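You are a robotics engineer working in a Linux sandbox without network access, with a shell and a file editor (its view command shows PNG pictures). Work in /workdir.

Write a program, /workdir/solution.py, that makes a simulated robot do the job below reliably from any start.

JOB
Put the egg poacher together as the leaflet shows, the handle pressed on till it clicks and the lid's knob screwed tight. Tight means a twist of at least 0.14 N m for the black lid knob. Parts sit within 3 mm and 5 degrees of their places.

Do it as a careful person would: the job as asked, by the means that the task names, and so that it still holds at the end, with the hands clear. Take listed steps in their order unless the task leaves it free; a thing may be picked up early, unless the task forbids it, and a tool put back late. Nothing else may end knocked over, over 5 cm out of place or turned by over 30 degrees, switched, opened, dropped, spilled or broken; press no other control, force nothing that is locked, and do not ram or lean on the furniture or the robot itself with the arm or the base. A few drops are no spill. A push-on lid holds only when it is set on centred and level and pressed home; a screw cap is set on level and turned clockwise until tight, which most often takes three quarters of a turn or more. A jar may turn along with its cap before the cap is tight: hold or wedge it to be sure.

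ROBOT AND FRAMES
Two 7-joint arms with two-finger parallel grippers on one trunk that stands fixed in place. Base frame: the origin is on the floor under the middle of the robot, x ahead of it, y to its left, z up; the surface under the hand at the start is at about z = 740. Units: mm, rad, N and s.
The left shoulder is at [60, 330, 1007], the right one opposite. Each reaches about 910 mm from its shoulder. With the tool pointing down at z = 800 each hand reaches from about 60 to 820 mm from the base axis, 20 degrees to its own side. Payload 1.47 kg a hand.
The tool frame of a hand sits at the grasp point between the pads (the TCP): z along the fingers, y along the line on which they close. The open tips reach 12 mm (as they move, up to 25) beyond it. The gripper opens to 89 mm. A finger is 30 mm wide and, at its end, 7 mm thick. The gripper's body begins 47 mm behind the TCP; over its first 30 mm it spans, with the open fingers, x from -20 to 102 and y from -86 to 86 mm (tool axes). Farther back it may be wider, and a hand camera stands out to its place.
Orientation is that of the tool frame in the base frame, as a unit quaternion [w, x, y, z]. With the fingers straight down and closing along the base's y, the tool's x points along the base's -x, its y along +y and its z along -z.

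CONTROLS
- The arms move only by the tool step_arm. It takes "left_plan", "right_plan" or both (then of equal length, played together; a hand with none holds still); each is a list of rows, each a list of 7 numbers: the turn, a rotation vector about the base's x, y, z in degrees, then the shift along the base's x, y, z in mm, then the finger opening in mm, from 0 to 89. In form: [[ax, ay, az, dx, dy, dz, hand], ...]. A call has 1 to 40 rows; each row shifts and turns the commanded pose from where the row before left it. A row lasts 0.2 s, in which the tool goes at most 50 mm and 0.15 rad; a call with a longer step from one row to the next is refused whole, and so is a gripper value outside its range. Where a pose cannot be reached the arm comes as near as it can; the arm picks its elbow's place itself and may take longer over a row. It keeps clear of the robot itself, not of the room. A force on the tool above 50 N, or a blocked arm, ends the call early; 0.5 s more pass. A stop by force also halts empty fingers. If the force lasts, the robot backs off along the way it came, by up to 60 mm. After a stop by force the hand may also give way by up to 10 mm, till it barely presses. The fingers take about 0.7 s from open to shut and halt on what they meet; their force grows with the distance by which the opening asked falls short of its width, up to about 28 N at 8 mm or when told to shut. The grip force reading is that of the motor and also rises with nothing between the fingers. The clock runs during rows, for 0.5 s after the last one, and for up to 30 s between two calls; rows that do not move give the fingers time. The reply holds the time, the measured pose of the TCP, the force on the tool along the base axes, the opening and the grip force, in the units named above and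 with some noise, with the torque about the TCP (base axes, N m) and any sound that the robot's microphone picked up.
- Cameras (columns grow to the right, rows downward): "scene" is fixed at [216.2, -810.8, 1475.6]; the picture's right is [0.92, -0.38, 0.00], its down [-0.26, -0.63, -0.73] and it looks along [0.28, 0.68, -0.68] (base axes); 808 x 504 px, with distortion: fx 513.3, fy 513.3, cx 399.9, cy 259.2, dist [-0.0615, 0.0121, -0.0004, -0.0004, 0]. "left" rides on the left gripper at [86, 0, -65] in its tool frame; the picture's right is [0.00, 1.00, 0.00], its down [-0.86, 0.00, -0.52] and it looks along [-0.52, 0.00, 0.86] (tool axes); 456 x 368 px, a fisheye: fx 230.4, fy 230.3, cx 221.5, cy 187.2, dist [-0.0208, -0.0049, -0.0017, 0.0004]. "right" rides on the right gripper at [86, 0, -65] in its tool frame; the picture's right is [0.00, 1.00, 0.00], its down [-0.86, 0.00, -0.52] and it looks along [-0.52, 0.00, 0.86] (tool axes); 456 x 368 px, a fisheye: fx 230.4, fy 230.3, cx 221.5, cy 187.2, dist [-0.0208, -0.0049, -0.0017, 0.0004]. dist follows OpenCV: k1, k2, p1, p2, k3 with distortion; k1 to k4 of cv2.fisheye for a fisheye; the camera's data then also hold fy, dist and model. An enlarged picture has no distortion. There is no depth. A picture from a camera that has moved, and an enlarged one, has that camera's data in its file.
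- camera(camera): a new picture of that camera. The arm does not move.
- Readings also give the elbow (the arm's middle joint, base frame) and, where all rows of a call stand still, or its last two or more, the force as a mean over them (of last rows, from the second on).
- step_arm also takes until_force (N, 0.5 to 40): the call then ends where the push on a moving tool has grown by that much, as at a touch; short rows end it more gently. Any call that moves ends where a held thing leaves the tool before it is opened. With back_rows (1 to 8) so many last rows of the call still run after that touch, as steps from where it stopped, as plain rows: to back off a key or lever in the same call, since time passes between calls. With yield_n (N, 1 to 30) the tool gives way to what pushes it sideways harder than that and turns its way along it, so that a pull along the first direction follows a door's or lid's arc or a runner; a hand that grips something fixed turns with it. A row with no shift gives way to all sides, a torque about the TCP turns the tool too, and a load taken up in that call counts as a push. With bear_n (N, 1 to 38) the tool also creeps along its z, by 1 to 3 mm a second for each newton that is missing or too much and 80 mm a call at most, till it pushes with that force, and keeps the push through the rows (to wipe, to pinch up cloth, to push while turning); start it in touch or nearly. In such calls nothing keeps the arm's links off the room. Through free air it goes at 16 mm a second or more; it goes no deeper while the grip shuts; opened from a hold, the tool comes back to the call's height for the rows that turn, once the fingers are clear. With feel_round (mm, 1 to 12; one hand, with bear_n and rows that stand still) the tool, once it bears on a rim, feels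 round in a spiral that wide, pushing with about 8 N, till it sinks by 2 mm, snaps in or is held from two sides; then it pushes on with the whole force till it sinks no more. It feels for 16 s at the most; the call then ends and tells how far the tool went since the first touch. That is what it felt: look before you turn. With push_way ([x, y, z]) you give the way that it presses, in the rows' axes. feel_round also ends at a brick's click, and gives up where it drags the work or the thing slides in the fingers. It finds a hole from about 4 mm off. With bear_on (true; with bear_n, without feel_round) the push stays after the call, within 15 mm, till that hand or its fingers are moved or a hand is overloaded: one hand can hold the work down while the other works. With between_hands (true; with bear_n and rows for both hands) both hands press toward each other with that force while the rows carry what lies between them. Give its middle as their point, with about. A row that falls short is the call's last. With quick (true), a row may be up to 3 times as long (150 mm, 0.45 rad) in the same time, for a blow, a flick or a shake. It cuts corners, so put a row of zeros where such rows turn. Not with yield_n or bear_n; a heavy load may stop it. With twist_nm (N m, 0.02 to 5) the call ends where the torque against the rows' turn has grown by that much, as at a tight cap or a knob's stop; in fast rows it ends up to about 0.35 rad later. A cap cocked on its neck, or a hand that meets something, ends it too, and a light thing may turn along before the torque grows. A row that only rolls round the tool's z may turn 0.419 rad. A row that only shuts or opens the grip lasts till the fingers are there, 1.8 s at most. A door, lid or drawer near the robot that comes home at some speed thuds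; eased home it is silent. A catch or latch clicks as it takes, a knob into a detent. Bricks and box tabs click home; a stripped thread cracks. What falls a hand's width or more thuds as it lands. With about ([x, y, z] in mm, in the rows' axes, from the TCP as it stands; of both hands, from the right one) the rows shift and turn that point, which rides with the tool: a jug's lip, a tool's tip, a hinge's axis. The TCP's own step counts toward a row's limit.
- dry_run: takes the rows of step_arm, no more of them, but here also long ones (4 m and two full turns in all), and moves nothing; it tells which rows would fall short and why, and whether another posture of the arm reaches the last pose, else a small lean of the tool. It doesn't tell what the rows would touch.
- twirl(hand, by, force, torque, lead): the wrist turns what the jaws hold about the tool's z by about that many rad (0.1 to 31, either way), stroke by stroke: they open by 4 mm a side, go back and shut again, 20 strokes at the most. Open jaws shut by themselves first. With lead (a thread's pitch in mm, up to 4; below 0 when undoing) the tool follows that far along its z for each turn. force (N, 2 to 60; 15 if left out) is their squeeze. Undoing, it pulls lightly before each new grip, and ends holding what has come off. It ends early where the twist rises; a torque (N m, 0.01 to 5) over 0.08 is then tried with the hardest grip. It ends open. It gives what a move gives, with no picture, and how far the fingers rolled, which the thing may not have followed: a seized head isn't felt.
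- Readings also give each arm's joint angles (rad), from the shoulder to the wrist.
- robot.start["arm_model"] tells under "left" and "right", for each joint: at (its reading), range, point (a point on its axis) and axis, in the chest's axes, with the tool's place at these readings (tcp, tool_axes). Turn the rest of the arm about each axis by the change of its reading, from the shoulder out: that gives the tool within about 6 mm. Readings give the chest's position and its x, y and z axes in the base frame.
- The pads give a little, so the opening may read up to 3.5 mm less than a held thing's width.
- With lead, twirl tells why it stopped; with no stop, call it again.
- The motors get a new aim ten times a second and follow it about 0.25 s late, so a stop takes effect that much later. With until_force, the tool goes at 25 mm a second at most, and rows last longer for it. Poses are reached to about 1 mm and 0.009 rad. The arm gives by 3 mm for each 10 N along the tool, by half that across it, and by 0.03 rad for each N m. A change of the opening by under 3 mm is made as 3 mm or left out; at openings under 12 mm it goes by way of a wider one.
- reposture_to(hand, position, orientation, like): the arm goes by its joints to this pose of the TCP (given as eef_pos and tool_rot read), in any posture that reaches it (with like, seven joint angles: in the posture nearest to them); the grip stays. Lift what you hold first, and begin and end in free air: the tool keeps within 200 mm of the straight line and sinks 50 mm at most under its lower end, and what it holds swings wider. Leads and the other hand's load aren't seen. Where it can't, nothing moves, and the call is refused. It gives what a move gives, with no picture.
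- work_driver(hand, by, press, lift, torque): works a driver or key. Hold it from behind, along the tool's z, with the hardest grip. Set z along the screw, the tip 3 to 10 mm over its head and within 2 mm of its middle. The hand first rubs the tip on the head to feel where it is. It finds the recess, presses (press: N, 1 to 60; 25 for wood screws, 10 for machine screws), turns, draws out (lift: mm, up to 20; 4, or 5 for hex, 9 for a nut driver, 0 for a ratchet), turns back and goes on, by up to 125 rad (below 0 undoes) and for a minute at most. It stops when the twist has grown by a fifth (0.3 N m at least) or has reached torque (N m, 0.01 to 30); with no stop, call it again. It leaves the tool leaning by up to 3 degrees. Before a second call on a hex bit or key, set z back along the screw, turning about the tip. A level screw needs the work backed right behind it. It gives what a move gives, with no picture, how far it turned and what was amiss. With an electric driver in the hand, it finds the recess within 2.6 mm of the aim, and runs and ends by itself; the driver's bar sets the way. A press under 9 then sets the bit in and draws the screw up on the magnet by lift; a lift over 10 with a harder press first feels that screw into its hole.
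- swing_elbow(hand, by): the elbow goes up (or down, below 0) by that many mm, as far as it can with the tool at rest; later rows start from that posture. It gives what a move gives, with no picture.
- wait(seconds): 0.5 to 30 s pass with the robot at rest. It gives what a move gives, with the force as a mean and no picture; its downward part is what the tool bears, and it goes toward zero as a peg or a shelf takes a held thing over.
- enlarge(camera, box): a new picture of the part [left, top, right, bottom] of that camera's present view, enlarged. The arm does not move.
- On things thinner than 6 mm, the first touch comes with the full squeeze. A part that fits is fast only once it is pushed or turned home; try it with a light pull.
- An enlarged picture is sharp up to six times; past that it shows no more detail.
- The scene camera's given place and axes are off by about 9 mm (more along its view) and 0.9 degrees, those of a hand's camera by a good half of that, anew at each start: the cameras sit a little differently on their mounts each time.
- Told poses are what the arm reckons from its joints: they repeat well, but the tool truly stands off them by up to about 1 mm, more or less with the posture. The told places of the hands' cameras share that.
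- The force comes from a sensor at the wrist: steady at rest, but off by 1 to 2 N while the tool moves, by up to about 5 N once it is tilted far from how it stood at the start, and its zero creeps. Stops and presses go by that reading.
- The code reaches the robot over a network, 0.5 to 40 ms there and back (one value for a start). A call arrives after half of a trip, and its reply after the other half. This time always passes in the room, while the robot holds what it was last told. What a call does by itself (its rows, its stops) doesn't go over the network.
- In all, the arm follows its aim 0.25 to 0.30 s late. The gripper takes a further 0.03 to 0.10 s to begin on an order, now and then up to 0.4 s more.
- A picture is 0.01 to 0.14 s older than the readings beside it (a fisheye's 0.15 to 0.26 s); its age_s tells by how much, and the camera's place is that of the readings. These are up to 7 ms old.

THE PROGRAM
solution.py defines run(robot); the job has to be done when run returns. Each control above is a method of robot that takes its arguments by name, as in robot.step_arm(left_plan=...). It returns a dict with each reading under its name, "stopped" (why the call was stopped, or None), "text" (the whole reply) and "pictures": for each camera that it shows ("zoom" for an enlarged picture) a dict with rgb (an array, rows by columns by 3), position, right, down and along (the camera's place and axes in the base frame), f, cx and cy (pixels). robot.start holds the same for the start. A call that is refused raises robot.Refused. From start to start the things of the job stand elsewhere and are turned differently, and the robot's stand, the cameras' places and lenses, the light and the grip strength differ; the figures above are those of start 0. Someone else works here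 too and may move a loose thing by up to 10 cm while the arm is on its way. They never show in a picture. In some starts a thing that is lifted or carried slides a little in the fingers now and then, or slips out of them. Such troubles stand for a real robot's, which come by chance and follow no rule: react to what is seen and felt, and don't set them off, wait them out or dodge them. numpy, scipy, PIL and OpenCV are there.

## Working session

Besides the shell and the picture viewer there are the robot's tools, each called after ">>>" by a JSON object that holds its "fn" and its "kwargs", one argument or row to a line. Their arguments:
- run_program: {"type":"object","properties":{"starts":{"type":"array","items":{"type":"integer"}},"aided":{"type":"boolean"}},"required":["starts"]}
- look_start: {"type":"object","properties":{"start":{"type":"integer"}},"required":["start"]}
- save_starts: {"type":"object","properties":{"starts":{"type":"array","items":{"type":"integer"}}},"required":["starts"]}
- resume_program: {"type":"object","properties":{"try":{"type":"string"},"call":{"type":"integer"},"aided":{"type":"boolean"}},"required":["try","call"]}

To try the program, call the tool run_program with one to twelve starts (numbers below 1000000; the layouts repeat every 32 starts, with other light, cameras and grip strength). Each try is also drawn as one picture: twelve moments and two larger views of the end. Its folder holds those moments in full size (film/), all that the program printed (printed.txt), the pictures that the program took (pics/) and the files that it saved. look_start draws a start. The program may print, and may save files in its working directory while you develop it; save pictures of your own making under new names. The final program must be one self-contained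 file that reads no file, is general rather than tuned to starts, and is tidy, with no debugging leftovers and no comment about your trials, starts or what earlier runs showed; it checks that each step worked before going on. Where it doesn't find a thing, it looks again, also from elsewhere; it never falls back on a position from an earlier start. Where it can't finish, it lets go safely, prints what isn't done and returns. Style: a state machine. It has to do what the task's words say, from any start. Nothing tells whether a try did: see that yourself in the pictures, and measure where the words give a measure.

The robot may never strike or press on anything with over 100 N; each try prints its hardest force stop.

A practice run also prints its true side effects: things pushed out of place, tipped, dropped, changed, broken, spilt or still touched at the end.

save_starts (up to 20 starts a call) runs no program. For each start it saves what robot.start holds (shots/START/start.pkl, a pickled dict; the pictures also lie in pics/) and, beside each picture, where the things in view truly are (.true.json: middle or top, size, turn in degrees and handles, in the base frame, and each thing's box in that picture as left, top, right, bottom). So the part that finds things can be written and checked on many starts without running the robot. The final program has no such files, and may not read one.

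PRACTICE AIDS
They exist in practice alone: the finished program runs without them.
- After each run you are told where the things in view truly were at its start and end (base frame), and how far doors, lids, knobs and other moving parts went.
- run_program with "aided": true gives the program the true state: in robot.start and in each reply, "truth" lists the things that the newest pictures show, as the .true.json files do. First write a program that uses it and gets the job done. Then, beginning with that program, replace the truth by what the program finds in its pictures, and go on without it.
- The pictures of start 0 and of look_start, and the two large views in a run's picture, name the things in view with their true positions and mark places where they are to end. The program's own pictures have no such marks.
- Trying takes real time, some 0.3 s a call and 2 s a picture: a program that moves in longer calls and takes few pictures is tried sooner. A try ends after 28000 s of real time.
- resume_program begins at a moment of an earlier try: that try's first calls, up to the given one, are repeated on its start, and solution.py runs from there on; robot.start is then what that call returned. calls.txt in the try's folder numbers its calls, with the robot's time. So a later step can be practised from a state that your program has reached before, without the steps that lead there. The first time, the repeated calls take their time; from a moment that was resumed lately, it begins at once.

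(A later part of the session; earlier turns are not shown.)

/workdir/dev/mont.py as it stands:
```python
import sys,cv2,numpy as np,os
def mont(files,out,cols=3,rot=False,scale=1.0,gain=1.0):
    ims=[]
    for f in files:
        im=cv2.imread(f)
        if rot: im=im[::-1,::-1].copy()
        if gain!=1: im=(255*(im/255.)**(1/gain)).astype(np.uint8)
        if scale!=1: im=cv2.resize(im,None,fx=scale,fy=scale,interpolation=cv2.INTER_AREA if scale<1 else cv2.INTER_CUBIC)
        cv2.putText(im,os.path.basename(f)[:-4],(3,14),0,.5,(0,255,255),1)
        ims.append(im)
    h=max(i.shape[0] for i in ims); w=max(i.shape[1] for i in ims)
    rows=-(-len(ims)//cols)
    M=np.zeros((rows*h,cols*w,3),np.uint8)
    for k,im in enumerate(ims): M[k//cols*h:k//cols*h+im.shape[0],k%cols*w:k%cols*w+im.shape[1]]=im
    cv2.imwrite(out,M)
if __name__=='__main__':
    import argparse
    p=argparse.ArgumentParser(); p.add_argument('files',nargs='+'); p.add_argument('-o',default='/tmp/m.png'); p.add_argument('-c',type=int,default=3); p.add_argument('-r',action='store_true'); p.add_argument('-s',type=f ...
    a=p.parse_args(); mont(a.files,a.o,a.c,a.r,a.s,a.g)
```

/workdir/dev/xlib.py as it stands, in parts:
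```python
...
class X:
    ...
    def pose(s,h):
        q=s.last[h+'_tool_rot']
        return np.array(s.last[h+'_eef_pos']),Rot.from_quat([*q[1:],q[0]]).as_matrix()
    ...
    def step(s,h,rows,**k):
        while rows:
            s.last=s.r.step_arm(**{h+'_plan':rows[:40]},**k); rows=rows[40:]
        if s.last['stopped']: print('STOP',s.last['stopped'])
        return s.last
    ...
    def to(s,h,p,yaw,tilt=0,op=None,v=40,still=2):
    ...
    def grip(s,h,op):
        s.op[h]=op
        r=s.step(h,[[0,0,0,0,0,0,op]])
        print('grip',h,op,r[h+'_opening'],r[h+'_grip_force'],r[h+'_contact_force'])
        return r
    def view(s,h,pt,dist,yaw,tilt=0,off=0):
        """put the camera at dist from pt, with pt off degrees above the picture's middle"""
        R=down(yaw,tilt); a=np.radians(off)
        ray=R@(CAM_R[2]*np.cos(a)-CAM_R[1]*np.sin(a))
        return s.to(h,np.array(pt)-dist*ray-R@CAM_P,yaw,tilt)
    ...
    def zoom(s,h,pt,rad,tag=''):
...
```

View /tmp/m2.png

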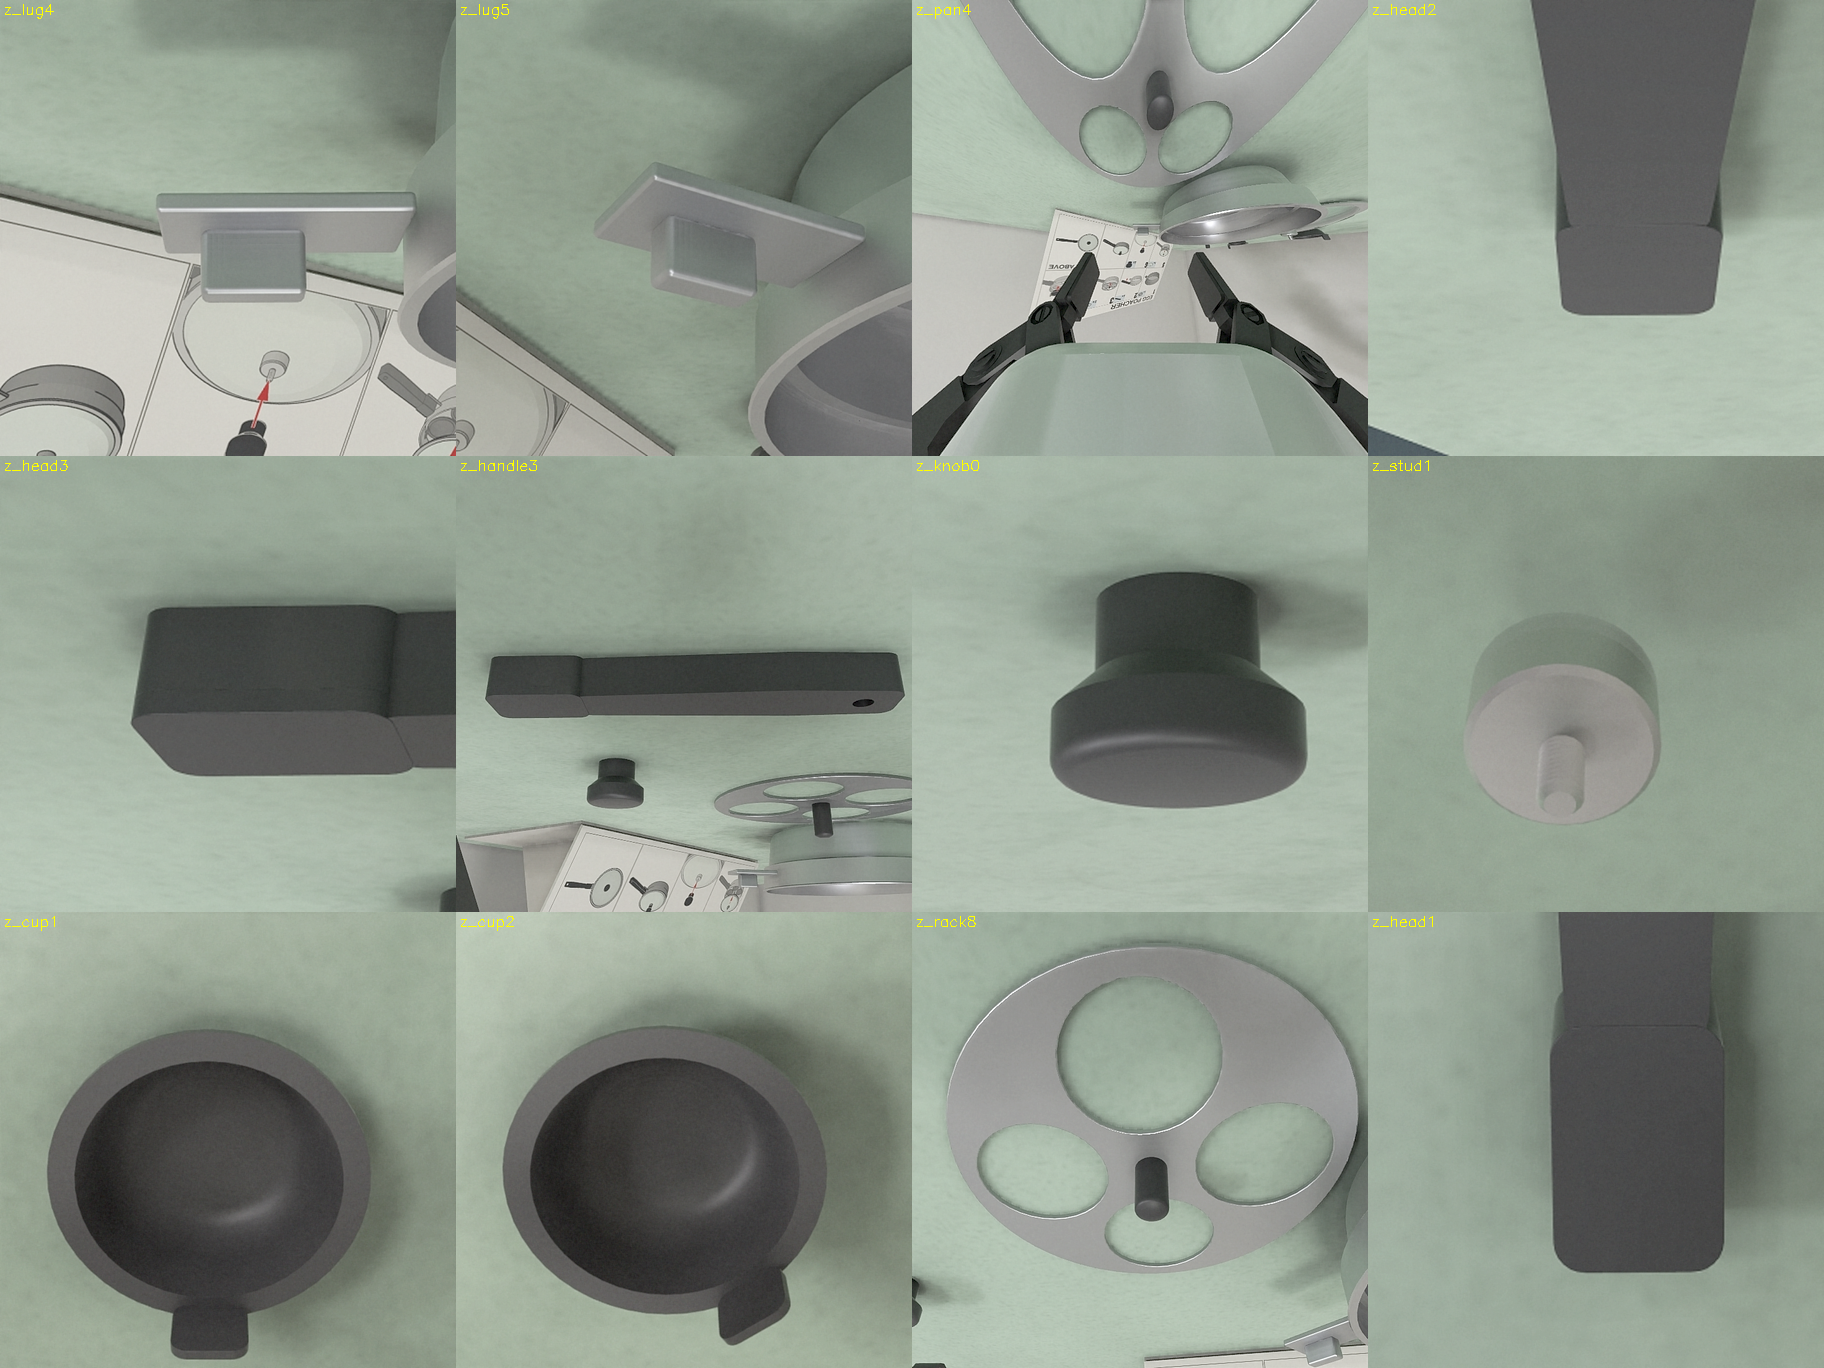

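```bash
cd /workdir; cat > dev/geo.py <<'EOF'
import numpy as np, cv2, json
from scipy.spatial.transform import Rotation as Rot
from scipy.optimize import least_squares
from scipy.ndimage import map_coordinates, gaussian_filter1d
class V:
    def __init__(s,path):
        d=json.load(open(path+'.json')); s.d=d; s.name=path
        s.img=cv2.imread(path+'.png')[...,::-1].astype(np.float32)
        s.pos=np.array(d['position']); A=np.array([d['right'],d['down'],d['along']]); u,_,vt=np.linalg.svd(A); s.A=u@vt
        s.f,s.cx,s.cy=d['f'],d['cx'],d['cy']; s.hand=d.get('hand')
        i=s.img; s.ch={'g':i[...,1]-(i[...,0]+i[...,2])/2,'l':i.mean(2)}
    def cam(s,m):
        return s.pos+s.A.T@m[:3], Rot.from_rotvec(m[3:6]/200).as_matrix()@s.A
    def proj(s,P,m):
        p,A=s.cam(m); c=(P-p)@A.T
        return np.stack([s.cx+s.f*c[...,0]/c[...,2],s.cy+s.f*c[...,1]/c[...,2]],-1)
    def ray(s,uv,m):
        p,A=s.cam(m); uv=np.asarray(uv,float)
        return p,np.stack([(uv[...,0]-s.cx)/s.f,(uv[...,1]-s.cy)/s.f,np.ones(uv.shape[:-1])],-1)@A
    def back(s,uv,m,z):
        p,d=s.ray(uv,m); return p+d*((z-p[2])/d[...,2])[...,None]
def circ(c,r,z,n=60):
    a=np.arange(n)*2*np.pi/n
    return np.stack([c[0]+r*np.cos(a),c[1]+r*np.sin(a),np.full(n,z)],1), np.stack([np.cos(a),np.sin(a),0*a],1)
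def search(v,ch,uv,n,rng,sign):
    t=np.arange(-rng-3,rng+3.01,.5); tg=np.stack([-n[:,1],n[:,0]],1)
    prof=0
    for o in(-1.5,-.5,.5,1.5):
        q=uv[:,None]+t[None,:,None]*n[:,None]+o*tg[:,None]
        prof=prof+map_coordinates(v.ch[ch],[q[...,1],q[...,0]],order=1,mode='nearest')/4
    g=gaussian_filter1d(prof,1.6,axis=1,order=1)*2
    g=np.abs(g) if sign==0 else g*sign
    g=g[:,5:-5]; t=t[5:-5]
    k=np.argmax(g[:,1:-1],1)+1; i=np.arange(len(uv))
    a,b,c=g[i,k-1],g[i,k],g[i,k+1]
    off=t[k]+.5*np.clip(.5*(a-c)/np.minimum(a-2*b+c,-1e-6),-1,1)
    ok=(uv>3).all(1)&(uv<452).all(1)&(b>=a)&(b>=c)
    return off,b,ok
def fit(views,model,x0,free,ranges=(30,20,10,5,3,2),verbose=True):
    """model(x,v)-> list of (P,Nout,ch,sign); x dict with 'm' keys m0..m5"""
    x=dict(x0)
    M=lambda x:np.array([x['m%d'%i] for i in range(6)])
    for rng in ranges:
        obs=[]
        for v in views:
            for j,(P,N,ch,sg,vis) in enumerate(model(x,v)):
                uv=v.proj(P,M(x)); T=np.cross(N,[0,0,1.]) if N.ndim==2 else N[1]; 
                if N.ndim==3:N=N[0]
                t=v.proj(P+.1*T,M(x))-uv; t/=np.linalg.norm(t,axis=1)[:,None]; n=np.stack([-t[:,1],t[:,0]],1)
                n*=np.sign(((v.proj(P+.1*N,M(x))-uv)*n).sum(1))[:,None]
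                off,st,ok=search(v,ch,uv,n,rng,sg); ok&=vis&(st>1.0)
                obs.append((v,j,ok,(uv+off[:,None]*n)[ok],n[ok]))
        def res(p,split=False):
            y=dict(x); y.update(zip(free,p)); out=[]; cache={}
            for v,j,ok,tg,n in obs:
                if v not in cache: cache[v]=model(y,v)
                P=cache[v][j][0][ok]; d=np.linalg.norm(P-v.pos,axis=1)
                out.append(((v.proj(P,M(y))-tg)*n).sum(1)*d/v.f)
            return out if split else np.concatenate(out)
        r=least_squares(res,[x[k] for k in free],loss='cauchy',f_scale=max(.25,rng*.1),diff_step=None,x_scale=1.0,max_nfev=15)
        x.update(zip(free,r.x))
    if verbose:
        print({k:round(float(x[k]),2) for k in free}, 'mad',np.median(np.abs(r.fun)).round(3),len(r.fun))
    return x
def draw(v,x,model,path):
    im=(255*(v.img[...,::-1]/255)**.7).astype(np.uint8).copy(); m=np.array([x['m%d'%i] for i in range(6)])
    for P,N,ch,sg,vis in model(x,v):
        for u in v.proj(P[vis],m): cv2.circle(im,(int(round(u[0])),int(round(u[1]))),0,(0,0,255),1)
    cv2.imwrite(path,im)
EOF
cat > dev/cal1.py <<'EOF'
from geo import *
import pickle
vs=[V(f'../runs/005_start0/z_rack{i}') for i in range(11)]
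def rack(x,v):
    out=[]; m=np.array([x['m%d'%i] for i in range(6)])
    def ed(c,r,sg,n):
        P,N=circ(c,r,x['z'],n); N=N*sg
        near=((v.pos-P)*N).sum(1)>0
        P[near,2]-=x['th']
        out.append((P,N,'g',1,np.ones(n,bool)))
    ed((x['x'],x['y']),x['R'],1,120)
    for k in range(4):
        a=np.radians(x['yaw']+45+90*k); ed((x['x']+x['d']*np.cos(a),x['y']+x['d']*np.sin(a)),x['r'],-1,48)
    return out
x=dict(x=564,y=-221,z=742,th=2,yaw=-50,R=94.5,r=32,d=56,**{'m%d'%i:0. for i in range(6)})
ms=['m%d'%i for i in range(6)]
x=fit(vs,rack,x,['x','y','yaw']+ms,ranges=(25,20,10))
x=fit(vs,rack,x,['x','y','yaw','z','R','r','d','th']+ms,ranges=(10,5,3,2))
pickle.dump(x,open('/tmp/cal_r.pkl','wb'))
for v in vs:
    y=fit([v],rack,x,['x','y','yaw','z'],ranges=(4,3,2))
print('flat views only, z fixed')
x['z']=742;x['th']=2
x=fit(vs[:8],rack,x,['x','y','yaw','R','r','d']+ms,ranges=(10,5,3,2))
EOF
cd dev; time python3 cal1.py
```

```text
{'x': 563.2, 'y': -221.1, 'yaw': -49.95, 'm0': -2.93, 'm1': 0.17, 'm2': 7.81, 'm3': -0.51, 'm4': 0.98, 'm5': -0.59} mad 0.698 3353
{'x': 563.19, 'y': -221.09, 'yaw': -49.93, 'z': 743.23, 'R': 94.72, 'r': 32.22, 'd': 54.1, 'th': 0.52, 'm0': -3.03, 'm1': 1.49, 'm2': 6.84, 'm3': -0.91, 'm4': 0.89, 'm5': -0.49} mad 0.19 3325
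{'x': 563.05, 'y': -220.95, 'yaw': -49.89, 'z': 743.26} mad 0.091 310
{'x': 562.97, 'y': -221.44, 'yaw': -49.88, 'z': 743.31} mad 0.1 304
{'x': 563.26, 'y': -221.01, 'yaw': -49.93, 'z': 743.27} mad 0.102 312
{'x': 563.24, 'y': -221.17, 'yaw': -49.93, 'z': 742.99} mad 0.091 310
{'x': 563.2, 'y': -221.48, 'yaw': -50.0, 'z': 742.79} mad 0.147 307
{'x': 562.6, 'y': -220.85, 'yaw': -49.96, 'z': 743.53} mad 0.118 311
{'x': 563.11, 'y': -221.02, 'yaw': -49.97, 'z': 743.27} mad 0.119 306
{'x': 563.34, 'y': -220.97, 'yaw': -49.92, 'z': 743.22} mad 0.145 309
{'x': 563.38, 'y': -220.99, 'yaw': -49.88, 'z': 743.24} mad 0.106 303
{'x': 563.22, 'y': -220.88, 'yaw': -49.88, 'z': 743.34} mad 0.102 256
{'x': 563.4, 'y': -221.08, 'yaw': -49.95, 'z': 743.41} mad 0.118 310
flat views only, z fixed
{'x': 563.13, 'y': -221.12, 'yaw': -49.71, 'R': 94.63, 'r': 32.45, 'd': 54.24, 'm0': -3.14, 'm1': 0.52, 'm2': 8.05, 'm3': -0.79, 'm4': 0.59, 'm5': 0.26} mad 0.232 2465
real	0m4.926s
user	0m8.116s
sys	0m0.150s
```

```bash
cd /workdir/dev; cat >> geo.py <<'EOF'

def ring(r,z,n=48,c=(0,0)):
    a=np.arange(n)*2*np.pi/n
    return np.stack([c[0]+r*np.cos(a),c[1]+r*np.sin(a),np.full(n,float(z))],1)
def lathe(*rz,n=48): return np.vstack([ring(r,z,n) for r,z in rz])
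def box(x0,x1,w0,w1,z0,z1,r0=0,r1=0):
    pts=[]
    for x,w,r,s in((x0,w0,r0,-1),(x1,w1,r1,1)):
        for a in np.linspace(0,np.pi/2,5):
            for sy in(-1,1): pts.append((x-s*r+s*r*np.cos(a),sy*(w/2-r+r*np.sin(a))))
    return np.array([(a,b,z) for a,b in pts for z in(z0,z1)])
def place(P,x,y,z,yaw): return P@Rot.from_euler('z',yaw,degrees=True).as_matrix().T+[x,y,z]
def outline(v,solids,m,step=5):
    """solids: (verts,ch,sign,occl)"""
    hs=[]
    for P,*_ in solids:
        uv=v.proj(P,m); h=cv2.convexHull(uv.astype(np.float32),returnPoints=False)[:,0]; q=uv[h]
        e=np.roll(q,-1,0)-q; L=np.linalg.norm(e,axis=1)+1e-9; n=np.stack([e[:,1],-e[:,0]],1)/L[:,None]
        n*=np.sign(((q-q.mean(0))*n).sum(1).sum()); hs.append((h,q,e,L,n))
    out=[]
    for j,(h,q,e,L,n) in enumerate(hs):
        cum=np.r_[0,np.cumsum(L)]; t=np.arange(step/2,cum[-1],step); k=np.searchsorted(cum,t)-1; w=(t-cum[k])/L[k]
        uv=q[k]+e[k]*w[:,None]; ok=np.ones(len(t),bool)
        if solids[j][3]:
            for i,(h2,q2,e2,L2,n2) in enumerate(hs):
                if i!=j and solids[i][3]: ok&=((uv[:,None]-q2[None])*n2[None]).sum(2).max(1)>1.0
        out.append((h[k][ok],np.roll(h,-1)[k][ok],w[ok],n[k][ok]))
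    return out
def fit2(views,model,x0,free,ranges=(20,10,5,3,2),thr=1.0,shift=False):
    x=dict(x0); M=lambda x:np.array([x['m%d'%i] for i in range(6)])
    free=list(free)
    for rng in ranges:
        obs=[]; S=model(x)
        for v in views:
            for j,(a,b,w,n) in enumerate(outline(v,S,M(x))):
                if S[j][1] is None or not len(a): continue
                P=S[j][0]; uv=v.proj(P[a]*(1-w[:,None])+P[b]*w[:,None],M(x))
                off,st,ok=search(v,S[j][1],uv,n,rng,S[j][2]); ok&=st>thr
                obs.append((v,j,a[ok],b[ok],w[ok,None],(uv+off[:,None]*n)[ok],n[ok]))
        def res(p):
            y=dict(x); y.update(zip(free,p)); S=model(y); out=[]
            for v,j,a,b,w,tg,n in obs:
                P=S[j][0]; P=P[a]*(1-w)+P[b]*w
                out.append(((v.proj(P,M(y))-tg)*n).sum(1)*np.linalg.norm(P-v.pos,axis=1)/v.f)
            return np.concatenate(out+[.02*(p-np.array([x[k] for k in free]))])
        r=least_squares(res,[x[k] for k in free],loss='cauchy',f_scale=max(.25,rng*.1),x_scale=1.0,max_nfev=15)
        x.update(zip(free,r.x))
    print({k:round(float(x[k]),2) for k in free}, 'mad',np.median(np.abs(r.fun)).round(3),len(r.fun))
    return x
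def draw2(v,x,model,path):
    im=(255*(v.img[...,::-1]/255)**.7).astype(np.uint8).copy(); m=np.array([x['m%d'%i] for i in range(6)]); S=model(x)
    for j,(a,b,w,n) in enumerate(outline(v,S,m)):
        P=S[j][0]
        for u in v.proj(P[a]*(1-w[:,None])+P[b]*w[:,None],m): cv2.circle(im,(int(round(u[0])),int(round(u[1]))),0,(0,0,255),1)
    cv2.imwrite(path,im)
EOF
cat > cal2.py <<'EOF'
from geo import *
import pickle
from mont import mont
c=pickle.load(open('/tmp/cal_r.pkl','rb')); ms={k:c[k] for k in c if k[0]=='m'}
R5='../runs/005_start0/z_'; R4='../runs/004_start0/z_'
def pan(x):
    f=lambda P:place(P,x['x'],x['y'],0,x['yaw'])
    return [(f(ring(x['R'],x['z'],96)),'g',1,False),(f(ring(x['r'],x['z'],96)),'l',0,False)]
vs=[V(R5+f'pan{i}') for i in range(4)]+[V(R4+f'pan{i}') for i in range(3)]
x=dict(x=599,y=-35,z=804,yaw=-51,R=101.5,r=98,**ms)
x=fit2(vs,pan,x,['x','y'],(4,3)); x=fit2(vs,pan,x,['x','y','z','R','r'],(3,2,2))
draw2(vs[4],x,pan,'/tmp/d0.png')
def ledge(x): return [(place(ring(x['rl'],x['zl'],96),x['x'],x['y'],0,0),'l',0,False)]
for rl,zl in((90,785),(96,785),(85,744),(88,744)):
    y=fit2(vs,ledge,dict(x,rl=rl,zl=zl),['rl','zl'],(4,3,2,2))
def brk(x):
    f=lambda P:place(P,x['x'],x['y'],0,x['yaw'])
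    return [(f(box(99,x['L'],x['W'],x['W'],x['z0'],x['z1'])),'g',1,True),(f(box(x['a'],x['b'],x['w'],x['w'],x['z1'],x['z2'],.5,.5)),'g',1,True),(f(lathe((x['R'],x['z']),(x['R'],x['z']-22))),None,0,True)]
def lug(x):
    f=lambda P:place(P,x['x'],x['y'],0,x['yaw'])
    return [(f(box(x['a'],x['b'],x['w'],x['w'],x['z1'],x['z2'],.5,.5)),'l',0,False)]
vl=[V(R5+f'lug{i}') for i in range(6)]+[V(R4+f'lug{i}') for i in range(3)]
x.update(L=148.5,W=26,z0=784,z1=787,a=120,b=140,w=8,z2=799)
x=fit2(vl,brk,x,['yaw','L','W','z0','z1'],(15,10,5,3))
x=fit2(vl,lug,x,['a','b','w','z2'],(10,8,5,3))
for i in(0,3,4):
    draw2(vl[i],x,lambda x:brk(x)+lug(x),f'/tmp/d1{i}.png')
def handle(x):
    f=lambda P:place(P,x['x'],x['y'],x['z'],x['yaw'])
    return [(f(box(0,x['hl'],x['hw'],x['hw'],0,x['h'],x['r0'],x['r0'])),'l',1,True),(f(box(x['hl']-2,x['xm'],x['w0'],x['w1'],0,x['h'])),'l',1,True),(f(box(x['xm'],x['L'],x['w1'],x['w2'],0,x['h'],0,x['r1'])),'l',1,True)]
vh=[V(R5+f'handle{i}') for i in range(4)]+[V(R5+f'head{i}') for i in range(4)]+[V(R4+f'handle{i}') for i in range(2)]
h=dict(x=517+86.5*.848,y=-510-86.5*.53,z=740,yaw=148,hl=36,hw=26,h=18,r0=4,xm=120,w0=22,w1=28,w2=26,L=173,r1=6,**ms)
h=fit2(vh,handle,h,['x','y','yaw'],(15,10)); h=fit2(vh,handle,h,[k for k in h if k[0]!='m'],(8,5,3,2))
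draw2(vh[3],h,handle,'/tmp/d20.png');draw2(vh[8],h,handle,'/tmp/d21.png')
def knob(x):
    f=lambda P:place(P,x['x'],x['y'],x['z'],0)
    return [(f(lathe((x['r'],0),(x['r'],x['z0']))),'l',1,True),(f(lathe((x['r'],x['z0']),(x['R'],x['z1']),(x['R'],x['z2']),(x['R']-.9,x['h']-.9),(x['R']-3,x['h']))),'l',1,True)]
vk=[V(R5+f'knob{i}') for i in range(3)]+[V(R4+'knob1')]
k=dict(x=640,y=-413,z=740,r=12,R=19,z0=13,z1=17,z2=25,h=28,**ms)
k=fit2(vk,knob,k,['x','y'],(25,15)); k=fit2(vk,knob,k,[q for q in k if q[0]!='m'],(8,5,3,2))
draw2(vk[0],k,knob,'/tmp/d30.png')
def post(x): return [(place(lathe((x['r'],0),(x['r'],x['h']-2),(x['r']-2,x['h'])),x['x'],x['y'],c['z'],0),'l',1,True)]
vp=[V(R5+f'rack{i}') for i in range(11)]
p=fit2(vp,post,dict(x=c['x'],y=c['y'],r=8,h=30,**ms),['x','y','r','h'],(5,3,2))
draw2(vp[8],p,post,'/tmp/d31.png')
mont(['/tmp/d0.png','/tmp/d10.png','/tmp/d13.png','/tmp/d14.png','/tmp/d20.png','/tmp/d21.png','/tmp/d30.png','/tmp/d31.png'],'/tmp/m.png',4)
EOF
time python3 cal2.py
```

```text
{'x': 599.03, 'y': -34.42} mad 0.486 1752
{'x': 599.0, 'y': -34.37, 'z': 804.49, 'R': 101.54, 'r': 97.91} mad 0.272 1668
{'rl': 90.89, 'zl': 781.44} mad 0.347 709
{'rl': 96.5, 'zl': 781.4} mad 0.373 748
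{'rl': 82.39, 'zl': 745.45} mad 0.347 620
{'rl': 87.86, 'zl': 741.39} mad 1.034 457
{'yaw': -50.75, 'L': 148.22, 'W': 25.75, 'z0': 789.41, 'z1': 790.15} mad 0.147 786
{'a': 120.53, 'b': 140.12, 'w': 6.67, 'z2': 803.15} mad 0.238 473
{'x': 591.4, 'y': -555.36, 'yaw': 148.56} mad 0.395 1654
{'x': 591.51, 'y': -555.37, 'z': 740.61, 'yaw': 148.49, 'hl': 40.6, 'hw': 26.08, 'h': 17.84, 'r0': 5.41, 'xm': 128.59, 'w0': 21.19, 'w1': 28.0, 'w2': 24.42, 'L': 173.51, 'r1': 5.85} mad 0.148 1495
{'x': 640.63, 'y': -413.16} mad 0.577 656
{'x': 639.87, 'y': -412.65, 'z': 740.81, 'r': 12.5, 'R': 19.02, 'z0': 12.04, 'z1': 17.97, 'z2': 25.63, 'h': 28.26} mad 0.104 557
{'x': 563.23, 'y': -220.96, 'r': 7.89, 'h': 28.58} mad 0.113 319
real	0m3.217s
user	0m3.892s
sys	0m0.232s
```

View /tmp/m.png

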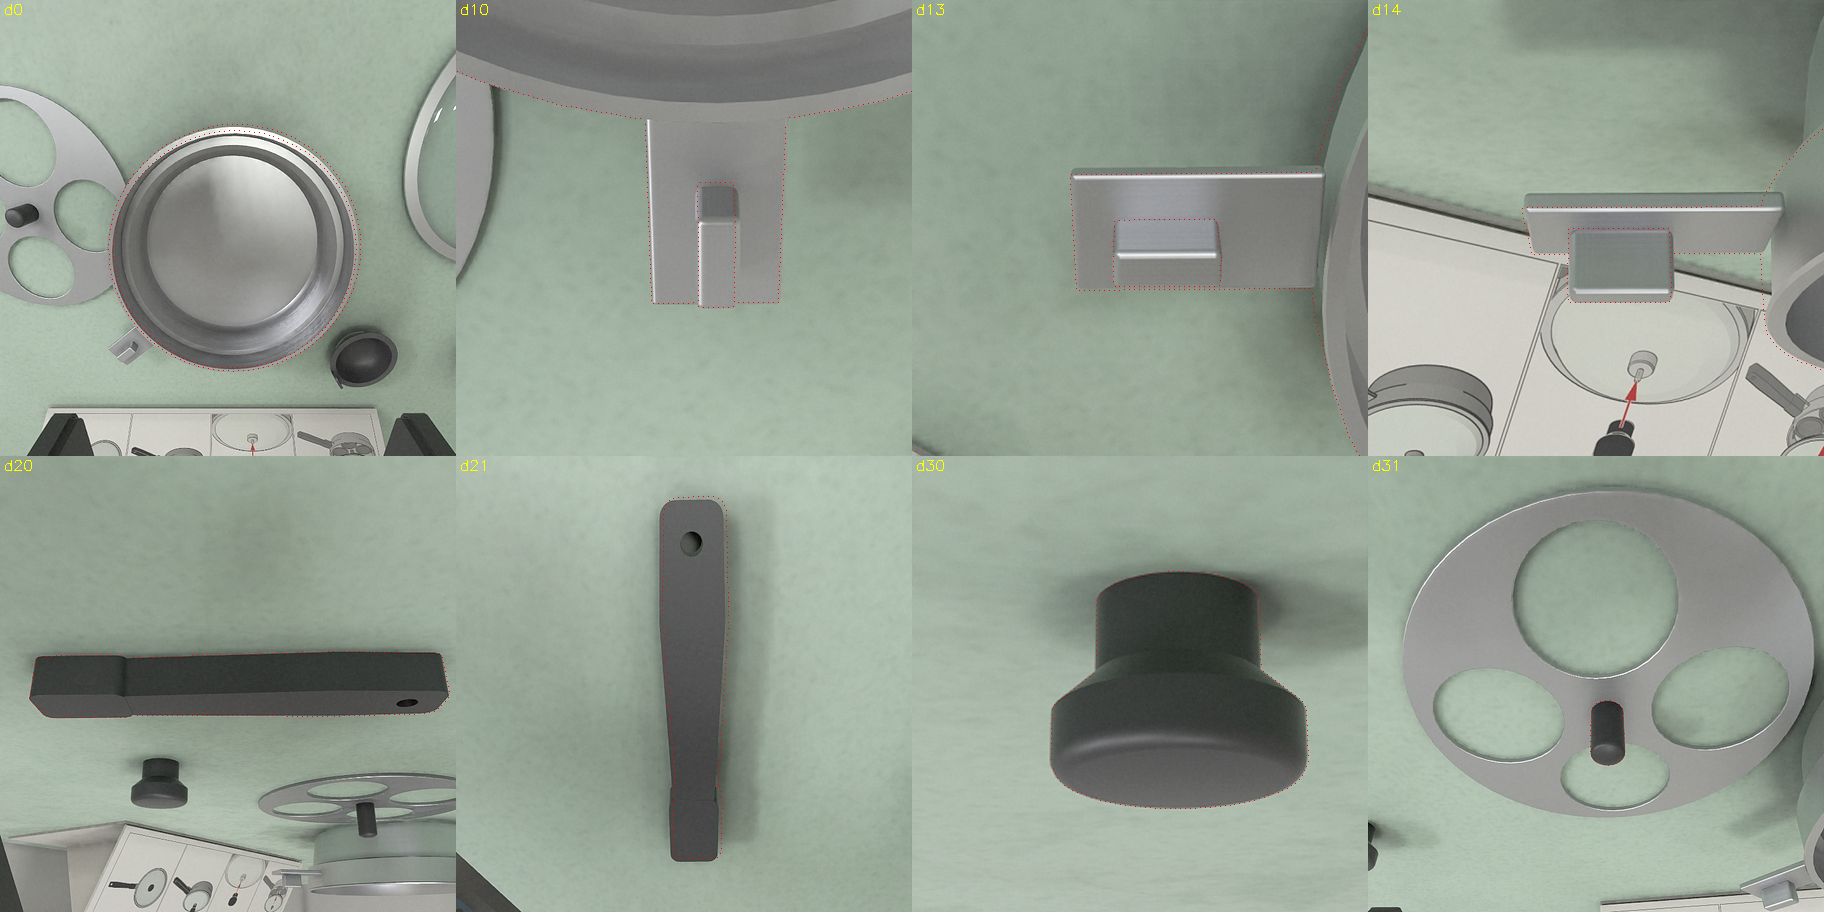

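```bash
cd /workdir
cat > dev/e1.py <<'EOF'
def run(robot):
    x=X(robot)
    x.to('right',[400,-400,1000],-30)
    lid=[510,212,755]
    for k,(yaw,tilt,d) in enumerate([(0,0,280),(90,0,280),(180,0,280),(270,0,280),(270,0,200),(180,0,200),(90,0,200),(0,0,200),(0,35,260),(40,35,260)]):
        x.view('left',lid,d,yaw,tilt,10 if tilt==0 else 0); x.zoom('left',lid,108,f'lid{k}')
        if k>=4: x.zoom('left',[510,212,780],30,f'stud{k}')
    x.to('left',[550,393,1000],9)
    cup=[643,393,760]
    for k,(yaw,tilt,d) in enumerate([(9,0,180),(9,35,230),(99,0,180),(189,0,180),(279,0,180),(279,45,230)]):
        x.view('left',cup,d,yaw,tilt,0); x.zoom('left',cup,48,f'cup{k}')
    x.to('left',[550,393,1000],180)
    x.to('left',[400,30,900],90)
    for op in (89,72,38,24,0):
        x.to('left',[400,30,775],90,op=op); x.grip('left',op)
        x.zoom('left',[400,30,775-10],70,f'fing{op}')
        r=x.step('left',[[0,0,0,0,0,-2,op]]*15,until_force=3)
        print('TOUCH',op,r['left_eef_pos'],r['left_contact_force'],r['left_opening'],r['stopped'])
    x.to('left',[400,200,1000],90,op=89)
    # handle underside
    u=np.array([np.cos(np.radians(148.5)),np.sin(np.radians(148.5)),0]); g=np.array([591.5,-555.4,0])+20*u
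    x.to('right',g+[0,0,850],148.5+180,op=60); x.to('right',g+[0,0,768],148.5+180,v=20); x.grip('right',0)
    x.zoom('right',g+[0,0,760],70,'held0')
    r=x.to('right',g+[0,0,1000],148.5+180,v=25); print(r['text'])
    x.zoom('right',g+[0,0,990],70,'held1'); robot.camera(camera='right')
    x.to('right',[500,-150,1080],-90)
    r=x.to('right',[500,-100,1100],-90,-60)
    p,R=x.pose('right'); q=p+R[:,2]*28
    x.view('left',q,200,270,55,0); x.zoom('left',q,40,'under0');  x.zoom('left',q,150,'under1'); robot.camera(camera='scene')
EOF
cat dev/xlib.py dev/e1.py > solution.py
```

```text
(no output)
```

>>> {"fn": "run_program", "kwargs": {
  "starts": [0],
  "aided": true
}}

```text
start 0: the program ran to its end; ended at 107 s after 76 calls; force stops 1, the hardest at 50 N; side effects: none; picture: runs/006_start0/film.png
truly, at the start (base frame, mm): steel poaching pan middle [614.0, -53.0, 772.0], turned -51.0 degrees; cup rack middle [564.0, -221.0, 756.0], turned -50.0 degrees; black poaching cup middle [714.0, 110.0, 761.0], turned -56.0 degrees; black poaching cup middle [718.0, 261.0, 761.0], turned 68.0 degrees; black poaching cup middle [643.0, 393.0, 761.0], turned 9.0 degrees; black poaching cup middle [462.0, 410.0, 761.0], turned -142.0 degrees; glass poacher lid middle [510.0, 212.0, 766.0], turned -93.0 degrees; black lid knob middle [640.0, -413.0, 754.0], turned 78.0 degrees; clip-on pan handle middle [517.0, -510.0, 749.0], turned 148.0 degrees
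truly, at the end (base frame, mm): steel poaching pan middle [614.0, -53.0, 772.0], turned -51.0 degrees; cup rack middle [564.0, -221.0, 756.0], turned -50.0 degrees; black poaching cup middle [714.0, 110.0, 761.0], turned -56.0 degrees; black poaching cup middle [718.0, 261.0, 761.0], turned 68.0 degrees; black poaching cup middle [643.0, 393.0, 761.0], turned 9.0 degrees; black poaching cup middle [462.0, 410.0, 761.0], turned -142.0 degrees; glass poacher lid middle [510.0, 212.0, 766.0], turned -93.0 degrees; black lid knob middle [640.0, -413.0, 754.0], turned 78.0 degrees; clip-on pan handle middle [485.0, -593.0, 749.0], turned 174.0 degrees
6, 2.255, -0.836, 0.766, -0.255]
grip left 0 0.0 22.5 [0.1, 0.0, 0.0]
STOP stopped in row 7 (left hand): the force on the tool changed by as much as was asked; the commanded pose now lies on the row's line, as far along as the tool got
TOUCH 0 [399.9, 30.7, 764.4] [0.3, -0.2, 0.3] 0.0 stopped in row 7 (left hand): the force on the tool changed by as much as was asked; the commanded pose now lies on the row's line, as far along as the tool got
to left [ 400.  200. 1000.] 90 err [-0.4  0.5 -0.5] [-0.16  0.   -0.16] F [0.2, 0.1, -0.1] op 88.7 t 85.0 [-1.538, 0.78, 2.187, 2.279, -0.618, 1.415, -0.646]
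to right [ 574.4 -545.   850. ] -32 err [ 0.1 -0.3 -0.1] [0.   0.   0.03] F [0.2, 0.3, 0.0] op 59.8 t 87.4 [-0.213, 0.428, -0.206, 1.834, 0.108, 0.89, -3.061]
to right [ 574.4 -545.   768. ] -32 err [ 0.3  0.4 -0.4] [-0.11  0.03  0.03] F [-0.1, 0.2, -0.4] op 59.8 t 89.5 [-0.272, 0.571, -0.133, 1.873, 0.108, 0.705, -3.06]
grip right 0 0.0 23.3 [-0.1, 0.3, -0.4]
to right [ 574.4 -545.  1000. ] -32 err [-0.2  0.5  0. ] [0.   0.   0.03] F [0.0, 0.1, -0.3] op 0.0 t 93.6 [-0.333, 0.279, -0.073, 1.593, 0.019, 1.271, -3.0]
time_s: 93.6
left_eef_pos: [399.5, 200.4, 1000.7]
left_tool_rot: [-0.001, -0.706, 0.708, -0.001]
left_contact_force: [0.1, -0.2, -0.2]
left_mean force: [0.09, -0.14, -0.12]
left_ft_torque: [0.03, 0.01, 0.0]
left_opening: 88.7
left_grip_force: 0.0
left_joint angles: [-1.538, 0.78, 2.189, 2.278, -0.618, 1.417, -0.646]
left_elbow: [109.2, 513.0, 1236.0]
right_eef_pos: [574.2, -544.5, 1000.0]
right_tool_rot: [0.0, 0.271, 0.962, 0.0]
right_contact_force: [0.0, 0.1, -0.3]
right_mean force: [-0.28, 0.42, 0.06]
right_ft_torque: [-0.01, 0.0, 0.0]
right_opening: 0.0
right_grip_force: 22.7
right_joint angles: [-0.333, 0.279, -0.073, 1.593, 0.019, 1.271, -3.0]
right_elbow: [182.7, -376.1, 1274.2]
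right joints allow a turn about the tool's z of: [6.283, 0.0]
chest position: [-0.0, -0.1, 1006.8]
chest axes: [[1.0, 0.0, 0.0], [0.0, 1.0, 0.0], [0.0, 0.0, 1.0]]
stops so far: 2, the hardest at 50 N
to right [ 500. -150. 1080.] -90 err [ 0.6  0.5 -0.5] [-0.    0.16 -0.16] F [-0.2, 0.2, -0.3] op 0.0 t 96.8 [0.106, -0.007, 0.281, 1.726, 0.003, 1.424, -1.183]
to right [ 500. -100. 1100.] -90 err [-0.2 -0.2  0.9] [0.16 0.07 0.04] F [-2.0, -1.6, -2.0] op 0.0 t 99.6 [0.026, -0.101, 0.045, 2.065, 1.11, 1.321, -1.885]
to left [ 499.8   21.1 1133.6] 270 err [-0.2 -0.1  1. ] [-0.09  0.14 -0.07] F [0.3, -0.2, 0.2] op 88.7 t 107.0 [-1.225, -0.393, 1.264, 1.906, 1.342, 1.511, 1.375]
```

```bash
cd /workdir/runs/006_start0; grep -E "TOUCH|STOP|grip|^to" printed.txt | cut -c1-200 | head -60; python3 ../../dev/mont.py z_lid8.png z_stud8.png z_cup1.png z_cup5.png z_fing72.png z_fing24.png z_held0.png z_under1.png -c 4 -o /tmp/m2.png -g 1.5
```

```text
to right [ 400. -400. 1000.] -30 err [ 0.  -0.4 -0.2] [-0.14 -0.08 -0.13] F [0.1, 0.1, 0.0] op 88.7 t 2.4 [0.567, -0.564, -0.637, 2.356, -0.342, 1.272, -2.505]
to left [495.1 212.  951.2] 0 err [-0.4  0.7  0.2] [0.11 0.   0.  ] F [0.0, -0.1, -0.1] op 88.7 t 4.1 [0.62, -0.049, -0.351, 2.14, -0.021, 1.049, -2.862]
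to left [510.  197.1 951.2] 90 err [ 0.1 -0.3 -0.2] [ 0.16 -0.16 -0.08] F [0.1, 0.2, 0.2] op 88.7 t 7.5 [0.585, 0.016, -0.297, 2.072, 0.0, 1.052, -1.285]
to left [524.9 212.  951.2] 180 err [-0.4 -0.2  0.2] [-0.11 -0.11  0.  ] F [0.1, 0.0, 0.1] op 88.7 t 11.1 [0.555, 0.047, -0.311, 2.035, 0.017, 1.059, 0.236]
to left [510.  226.9 951.2] 270 err [0.1 1.3 0.3] [ 0.16 -0.    0.  ] F [0.0, -0.1, 0.1] op 88.7 t 14.7 [0.531, -0.01, -0.307, 2.098, -0.005, 1.054, 1.798]
to left [510.  198.1 876.6] 270 err [ 0.6 -0.1 -0.3] [ 0.16 -0.   -0.08] F [0.0, 0.0, 0.1] op 88.7 t 16.3 [0.55, 0.119, -0.269, 2.18, 0.038, 0.848, 1.826]
to left [496.1 212.  876.6] 180 err [ 0.3  0.  -0.4] [0.11 0.23 0.11] F [0.2, 0.0, 0.0] op 88.7 t 19.9 [0.445, 0.066, -0.182, 2.243, 0.014, 0.84, 0.257]
to left [510.  225.9 876.6] 90 err [-0.3  0.4  0.3] [ 0.16 -0.   -0.16] F [-0.1, 0.0, 0.0] op 88.7 t 23.5 [0.34, 0.091, -0.115, 2.21, 0.012, 0.841, -1.358]
to left [523.9 212.  876.6] 0 err [-0.6  0.6 -0.2] [0.11 0.11 0.34] F [0.0, 0.2, 0.0] op 88.7 t 27.2 [0.246, 0.141, 0.003, 2.147, -0.003, 0.855, -2.883]
to left [380.  212.  856.3] 0 err [ 0.  -0.4 -0.4] [ 0.18  0.2  -0.18] F [0.0, 0.1, 0.0] op 88.7 t 29.2 [-0.14, -0.525, 0.506, 3.075, -0.634, -0.051, -2.126]
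to left [410.4 128.4 856.3] 40 err [ 0.9 -0.3  0.4] [ 0.01 -0.05  0.09] F [0.1, 0.0, 0.0] op 88.7 t 31.4 [-0.688, -0.36, 1.45, 2.546, -0.447, 0.618, -1.312]
to left [ 550.  393. 1000.] 9 err [-0.7 -0.4  0.2] [ 0.01 -0.11  0.06] F [0.1, 0.1, 0.0] op 88.7 t 34.6 [-1.093, 0.106, 1.005, 1.876, -0.094, 1.21, -3.04]
to left [636.  391.9 849.1] 9 err [-0.7  0.  -0.7] [ 0.01 -0.11  0.06] F [0.1, -0.1, 0.0] op 88.7 t 36.6 [-0.749, 0.634, 0.778, 1.716, -0.515, 1.005, -2.768]
to left [541.7 376.9 849.2] 9 err [ 0.4 -0.3  1. ] [ 0.17  0.11 -0.04] F [0.3, 0.2, 0.1] op 88.7 t 39.1 [-1.571, 0.445, 1.354, 2.454, -1.745, 0.312, -1.712]
to left [644.1 386.  849.1] 99 err [-0.   1.3 -1.2] [ 0.11 -0.4   0.08] F [0.1, 0.0, 0.1] op 88.7 t 43.5 [-0.892, 0.81, 1.038, 1.66, -0.766, 1.124, -1.051]
to left [650.  394.1 849.1] 189 err [-0.1  0.9  0.3] [-0.24  0.1  -0.05] F [0.1, -0.1, 0.1] op 88.7 t 46.9 [-0.702, 0.672, 0.745, 1.637, -0.508, 1.037, 0.356]
to left [641.9 400.  849.1] 279 err [1.2 0.2 0.3] [-0.16 -0.01  0.24] F [0.1, 0.1, 0.0] op 88.7 t 50.5 [-0.508, 0.56, 0.466, 1.686, -0.293, 0.963, 1.796]
STOP stopped in row 8 (left hand): the force on the tool passed its limit at 50 N (the readings are from after the stop); the commanded pose is now the measured one
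to left [624.8 508.1 830. ] 279 err [  3.2 -24.7   3.9] [ 9.33  1.12 -0.62] F [-0.6, 2.4, 1.0] op 88.7 t 52.4 [-0.974, 0.812, 0.682, 1.536, 0.136, 1.105, 1.222]
STOP stopped in row 2 (left hand): the arm was blocked; the commanded pose is now the measured one
to left [ 550.  393. 1000.] 180 err [  76.1   89.2 -163.4] [-30.02  26.22  93.47] F [0.4, -0.4, 0.3] op 88.7 t 53.4 [-0.97, 0.812, 0.682, 1.525, 0.127, 1.126, 1.213]
to left [400.  30. 900.] 90 err [ 0.2 -0.2 -0.5] [-0.24 -0.08  0.  ] F [0.1, 0.0, 0.0] op 88.7 t 60.3 [-0.728, 0.49, 1.562, 2.183, -0.579, 1.031, -0.415]
to left [400.  30. 775.] 90 err [ 0.4 -0.3 -0.2] [-0.   -0.16  0.  ] F [0.1, 0.1, 0.2] op 88.7 t 62.1 [-0.372, 0.627, 1.101, 2.248, -0.846, 0.775, -0.255]
grip left 89 88.7 0.0 [0.2, 0.1, 0.0]
STOP stopped in row 13 (left hand): the force on the tool changed by as much as was asked; the commanded pose now lies on the row's line, as far along as the tool got
TOUCH 89 [400.6, 28.9, 752.3] [0.4, 0.1, 0.5] 88.7 stopped in row 13 (left hand): the force on the tool changed by as much as was asked; the commanded pose now lies on the row's line, as far along as 
to left [400.  30. 775.] 90 err [-0.7  0.6 -0.7] [0.08 0.24 0.  ] F [0.1, 0.0, 0.0] op 72.1 t 67.2 [-0.38, 0.634, 1.108, 2.25, -0.848, 0.782, -0.253]
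grip left 72 72.1 0.0 [0.1, 0.0, 0.0]
STOP stopped in row 10 (left hand): the force on the tool changed by as much as was asked; the commanded pose now lies on the row's line, as far along as the tool got
TOUCH 72 [399.7, 30.4, 758.3] [0.0, -0.2, 0.6] 72.1 stopped in row 10 (left hand): the force on the tool changed by as much as was asked; the commanded pose now lies on the row's line, as far along as
to left [400.  30. 775.] 90 err [-0.1  1.1 -0.3] [ 0.    0.   -0.16] F [0.3, 0.0, 0.2] op 38.1 t 71.8 [-0.379, 0.627, 1.103, 2.251, -0.845, 0.775, -0.258]
grip left 38 38.1 0.0 [0.4, 0.0, 0.1]
STOP stopped in row 7 (left hand): the force on the tool changed by as much as was asked; the commanded pose now lies on the row's line, as far along as the tool got
TOUCH 38 [399.8, 30.1, 764.4] [0.0, -0.1, 0.6] 38.1 stopped in row 7 (left hand): the force on the tool changed by as much as was asked; the commanded pose now lies on the row's line, as far along as 
to left [400.  30. 775.] 90 err [-0.2  0.1 -0.8] [ 0.    0.   -0.16] F [0.2, 0.1, 0.1] op 24.1 t 75.7 [-0.372, 0.625, 1.098, 2.25, -0.843, 0.771, -0.258]
grip left 24 24.1 0.0 [0.0, 0.1, 0.0]
STOP stopped in row 7 (left hand): the force on the tool changed by as much as was asked; the commanded pose now lies on the row's line, as far along as the tool got
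TOUCH 24 [400.5, 29.5, 765.0] [0.0, 0.1, 0.5] 24.1 stopped in row 7 (left hand): the force on the tool changed by as much as was asked; the commanded pose now lies on the row's line, as far along as t
to left [400.  30. 775.] 90 err [0.  0.8 0.1] [-0.   -0.16  0.32] F [0.1, 0.0, 0.0] op 0.0 t 79.6 [-0.372, 0.616, 1.096, 2.255, -0.836, 0.766, -0.255]
grip left 0 0.0 22.5 [0.1, 0.0, 0.0]
STOP stopped in row 7 (left hand): the force on the tool changed by as much as was asked; the commanded pose now lies on the row's line, as far along as the tool got
TOUCH 0 [399.9, 30.7, 764.4] [0.3, -0.2, 0.3] 0.0 stopped in row 7 (left hand): the force on the tool changed by as much as was asked; the commanded pose now lies on the row's line, as far along as th
to left [ 400.  200. 1000.] 90 err [-0.4  0.5 -0.5] [-0.16  0.   -0.16] F [0.2, 0.1, -0.1] op 88.7 t 85.0 [-1.538, 0.78, 2.187, 2.279, -0.618, 1.415, -0.646]
to right [ 574.4 -545.   850. ] -32 err [ 0.1 -0.3 -0.1] [0.   0.   0.03] F [0.2, 0.3, 0.0] op 59.8 t 87.4 [-0.213, 0.428, -0.206, 1.834, 0.108, 0.89, -3.061]
to right [ 574.4 -545.   768. ] -32 err [ 0.3  0.4 -0.4] [-0.11  0.03  0.03] F [-0.1, 0.2, -0.4] op 59.8 t 89.5 [-0.272, 0.571, -0.133, 1.873, 0.108, 0.705, -3.06]
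grip right 0 0.0 23.3 [-0.1, 0.3, -0.4]
to right [ 574.4 -545.  1000. ] -32 err [-0.2  0.5  0. ] [0.   0.   0.03] F [0.0, 0.1, -0.3] op 0.0 t 93.6 [-0.333, 0.279, -0.073, 1.593, 0.019, 1.271, -3.0]
left_grip_force: 0.0
right_grip_force: 22.7
to right [ 500. -150. 1080.] -90 err [ 0.6  0.5 -0.5] [-0.    0.16 -0.16] F [-0.2, 0.2, -0.3] op 0.0 t 96.8 [0.106, -0.007, 0.281, 1.726, 0.003, 1.424, -1.183]
to right [ 500. -100. 1100.] -90 err [-0.2 -0.2  0.9] [0.16 0.07 0.04] F [-2.0, -1.6, -2.0] op 0.0 t 99.6 [0.026, -0.101, 0.045, 2.065, 1.11, 1.321, -1.885]
to left [ 499.8   21.1 1133.6] 270 err [-0.2 -0.1  1. ] [-0.09  0.14 -0.07] F [0.3, -0.2, 0.2] op 88.7 t 107.0 [-1.225, -0.393, 1.264, 1.906, 1.342, 1.511, 1.375]
```

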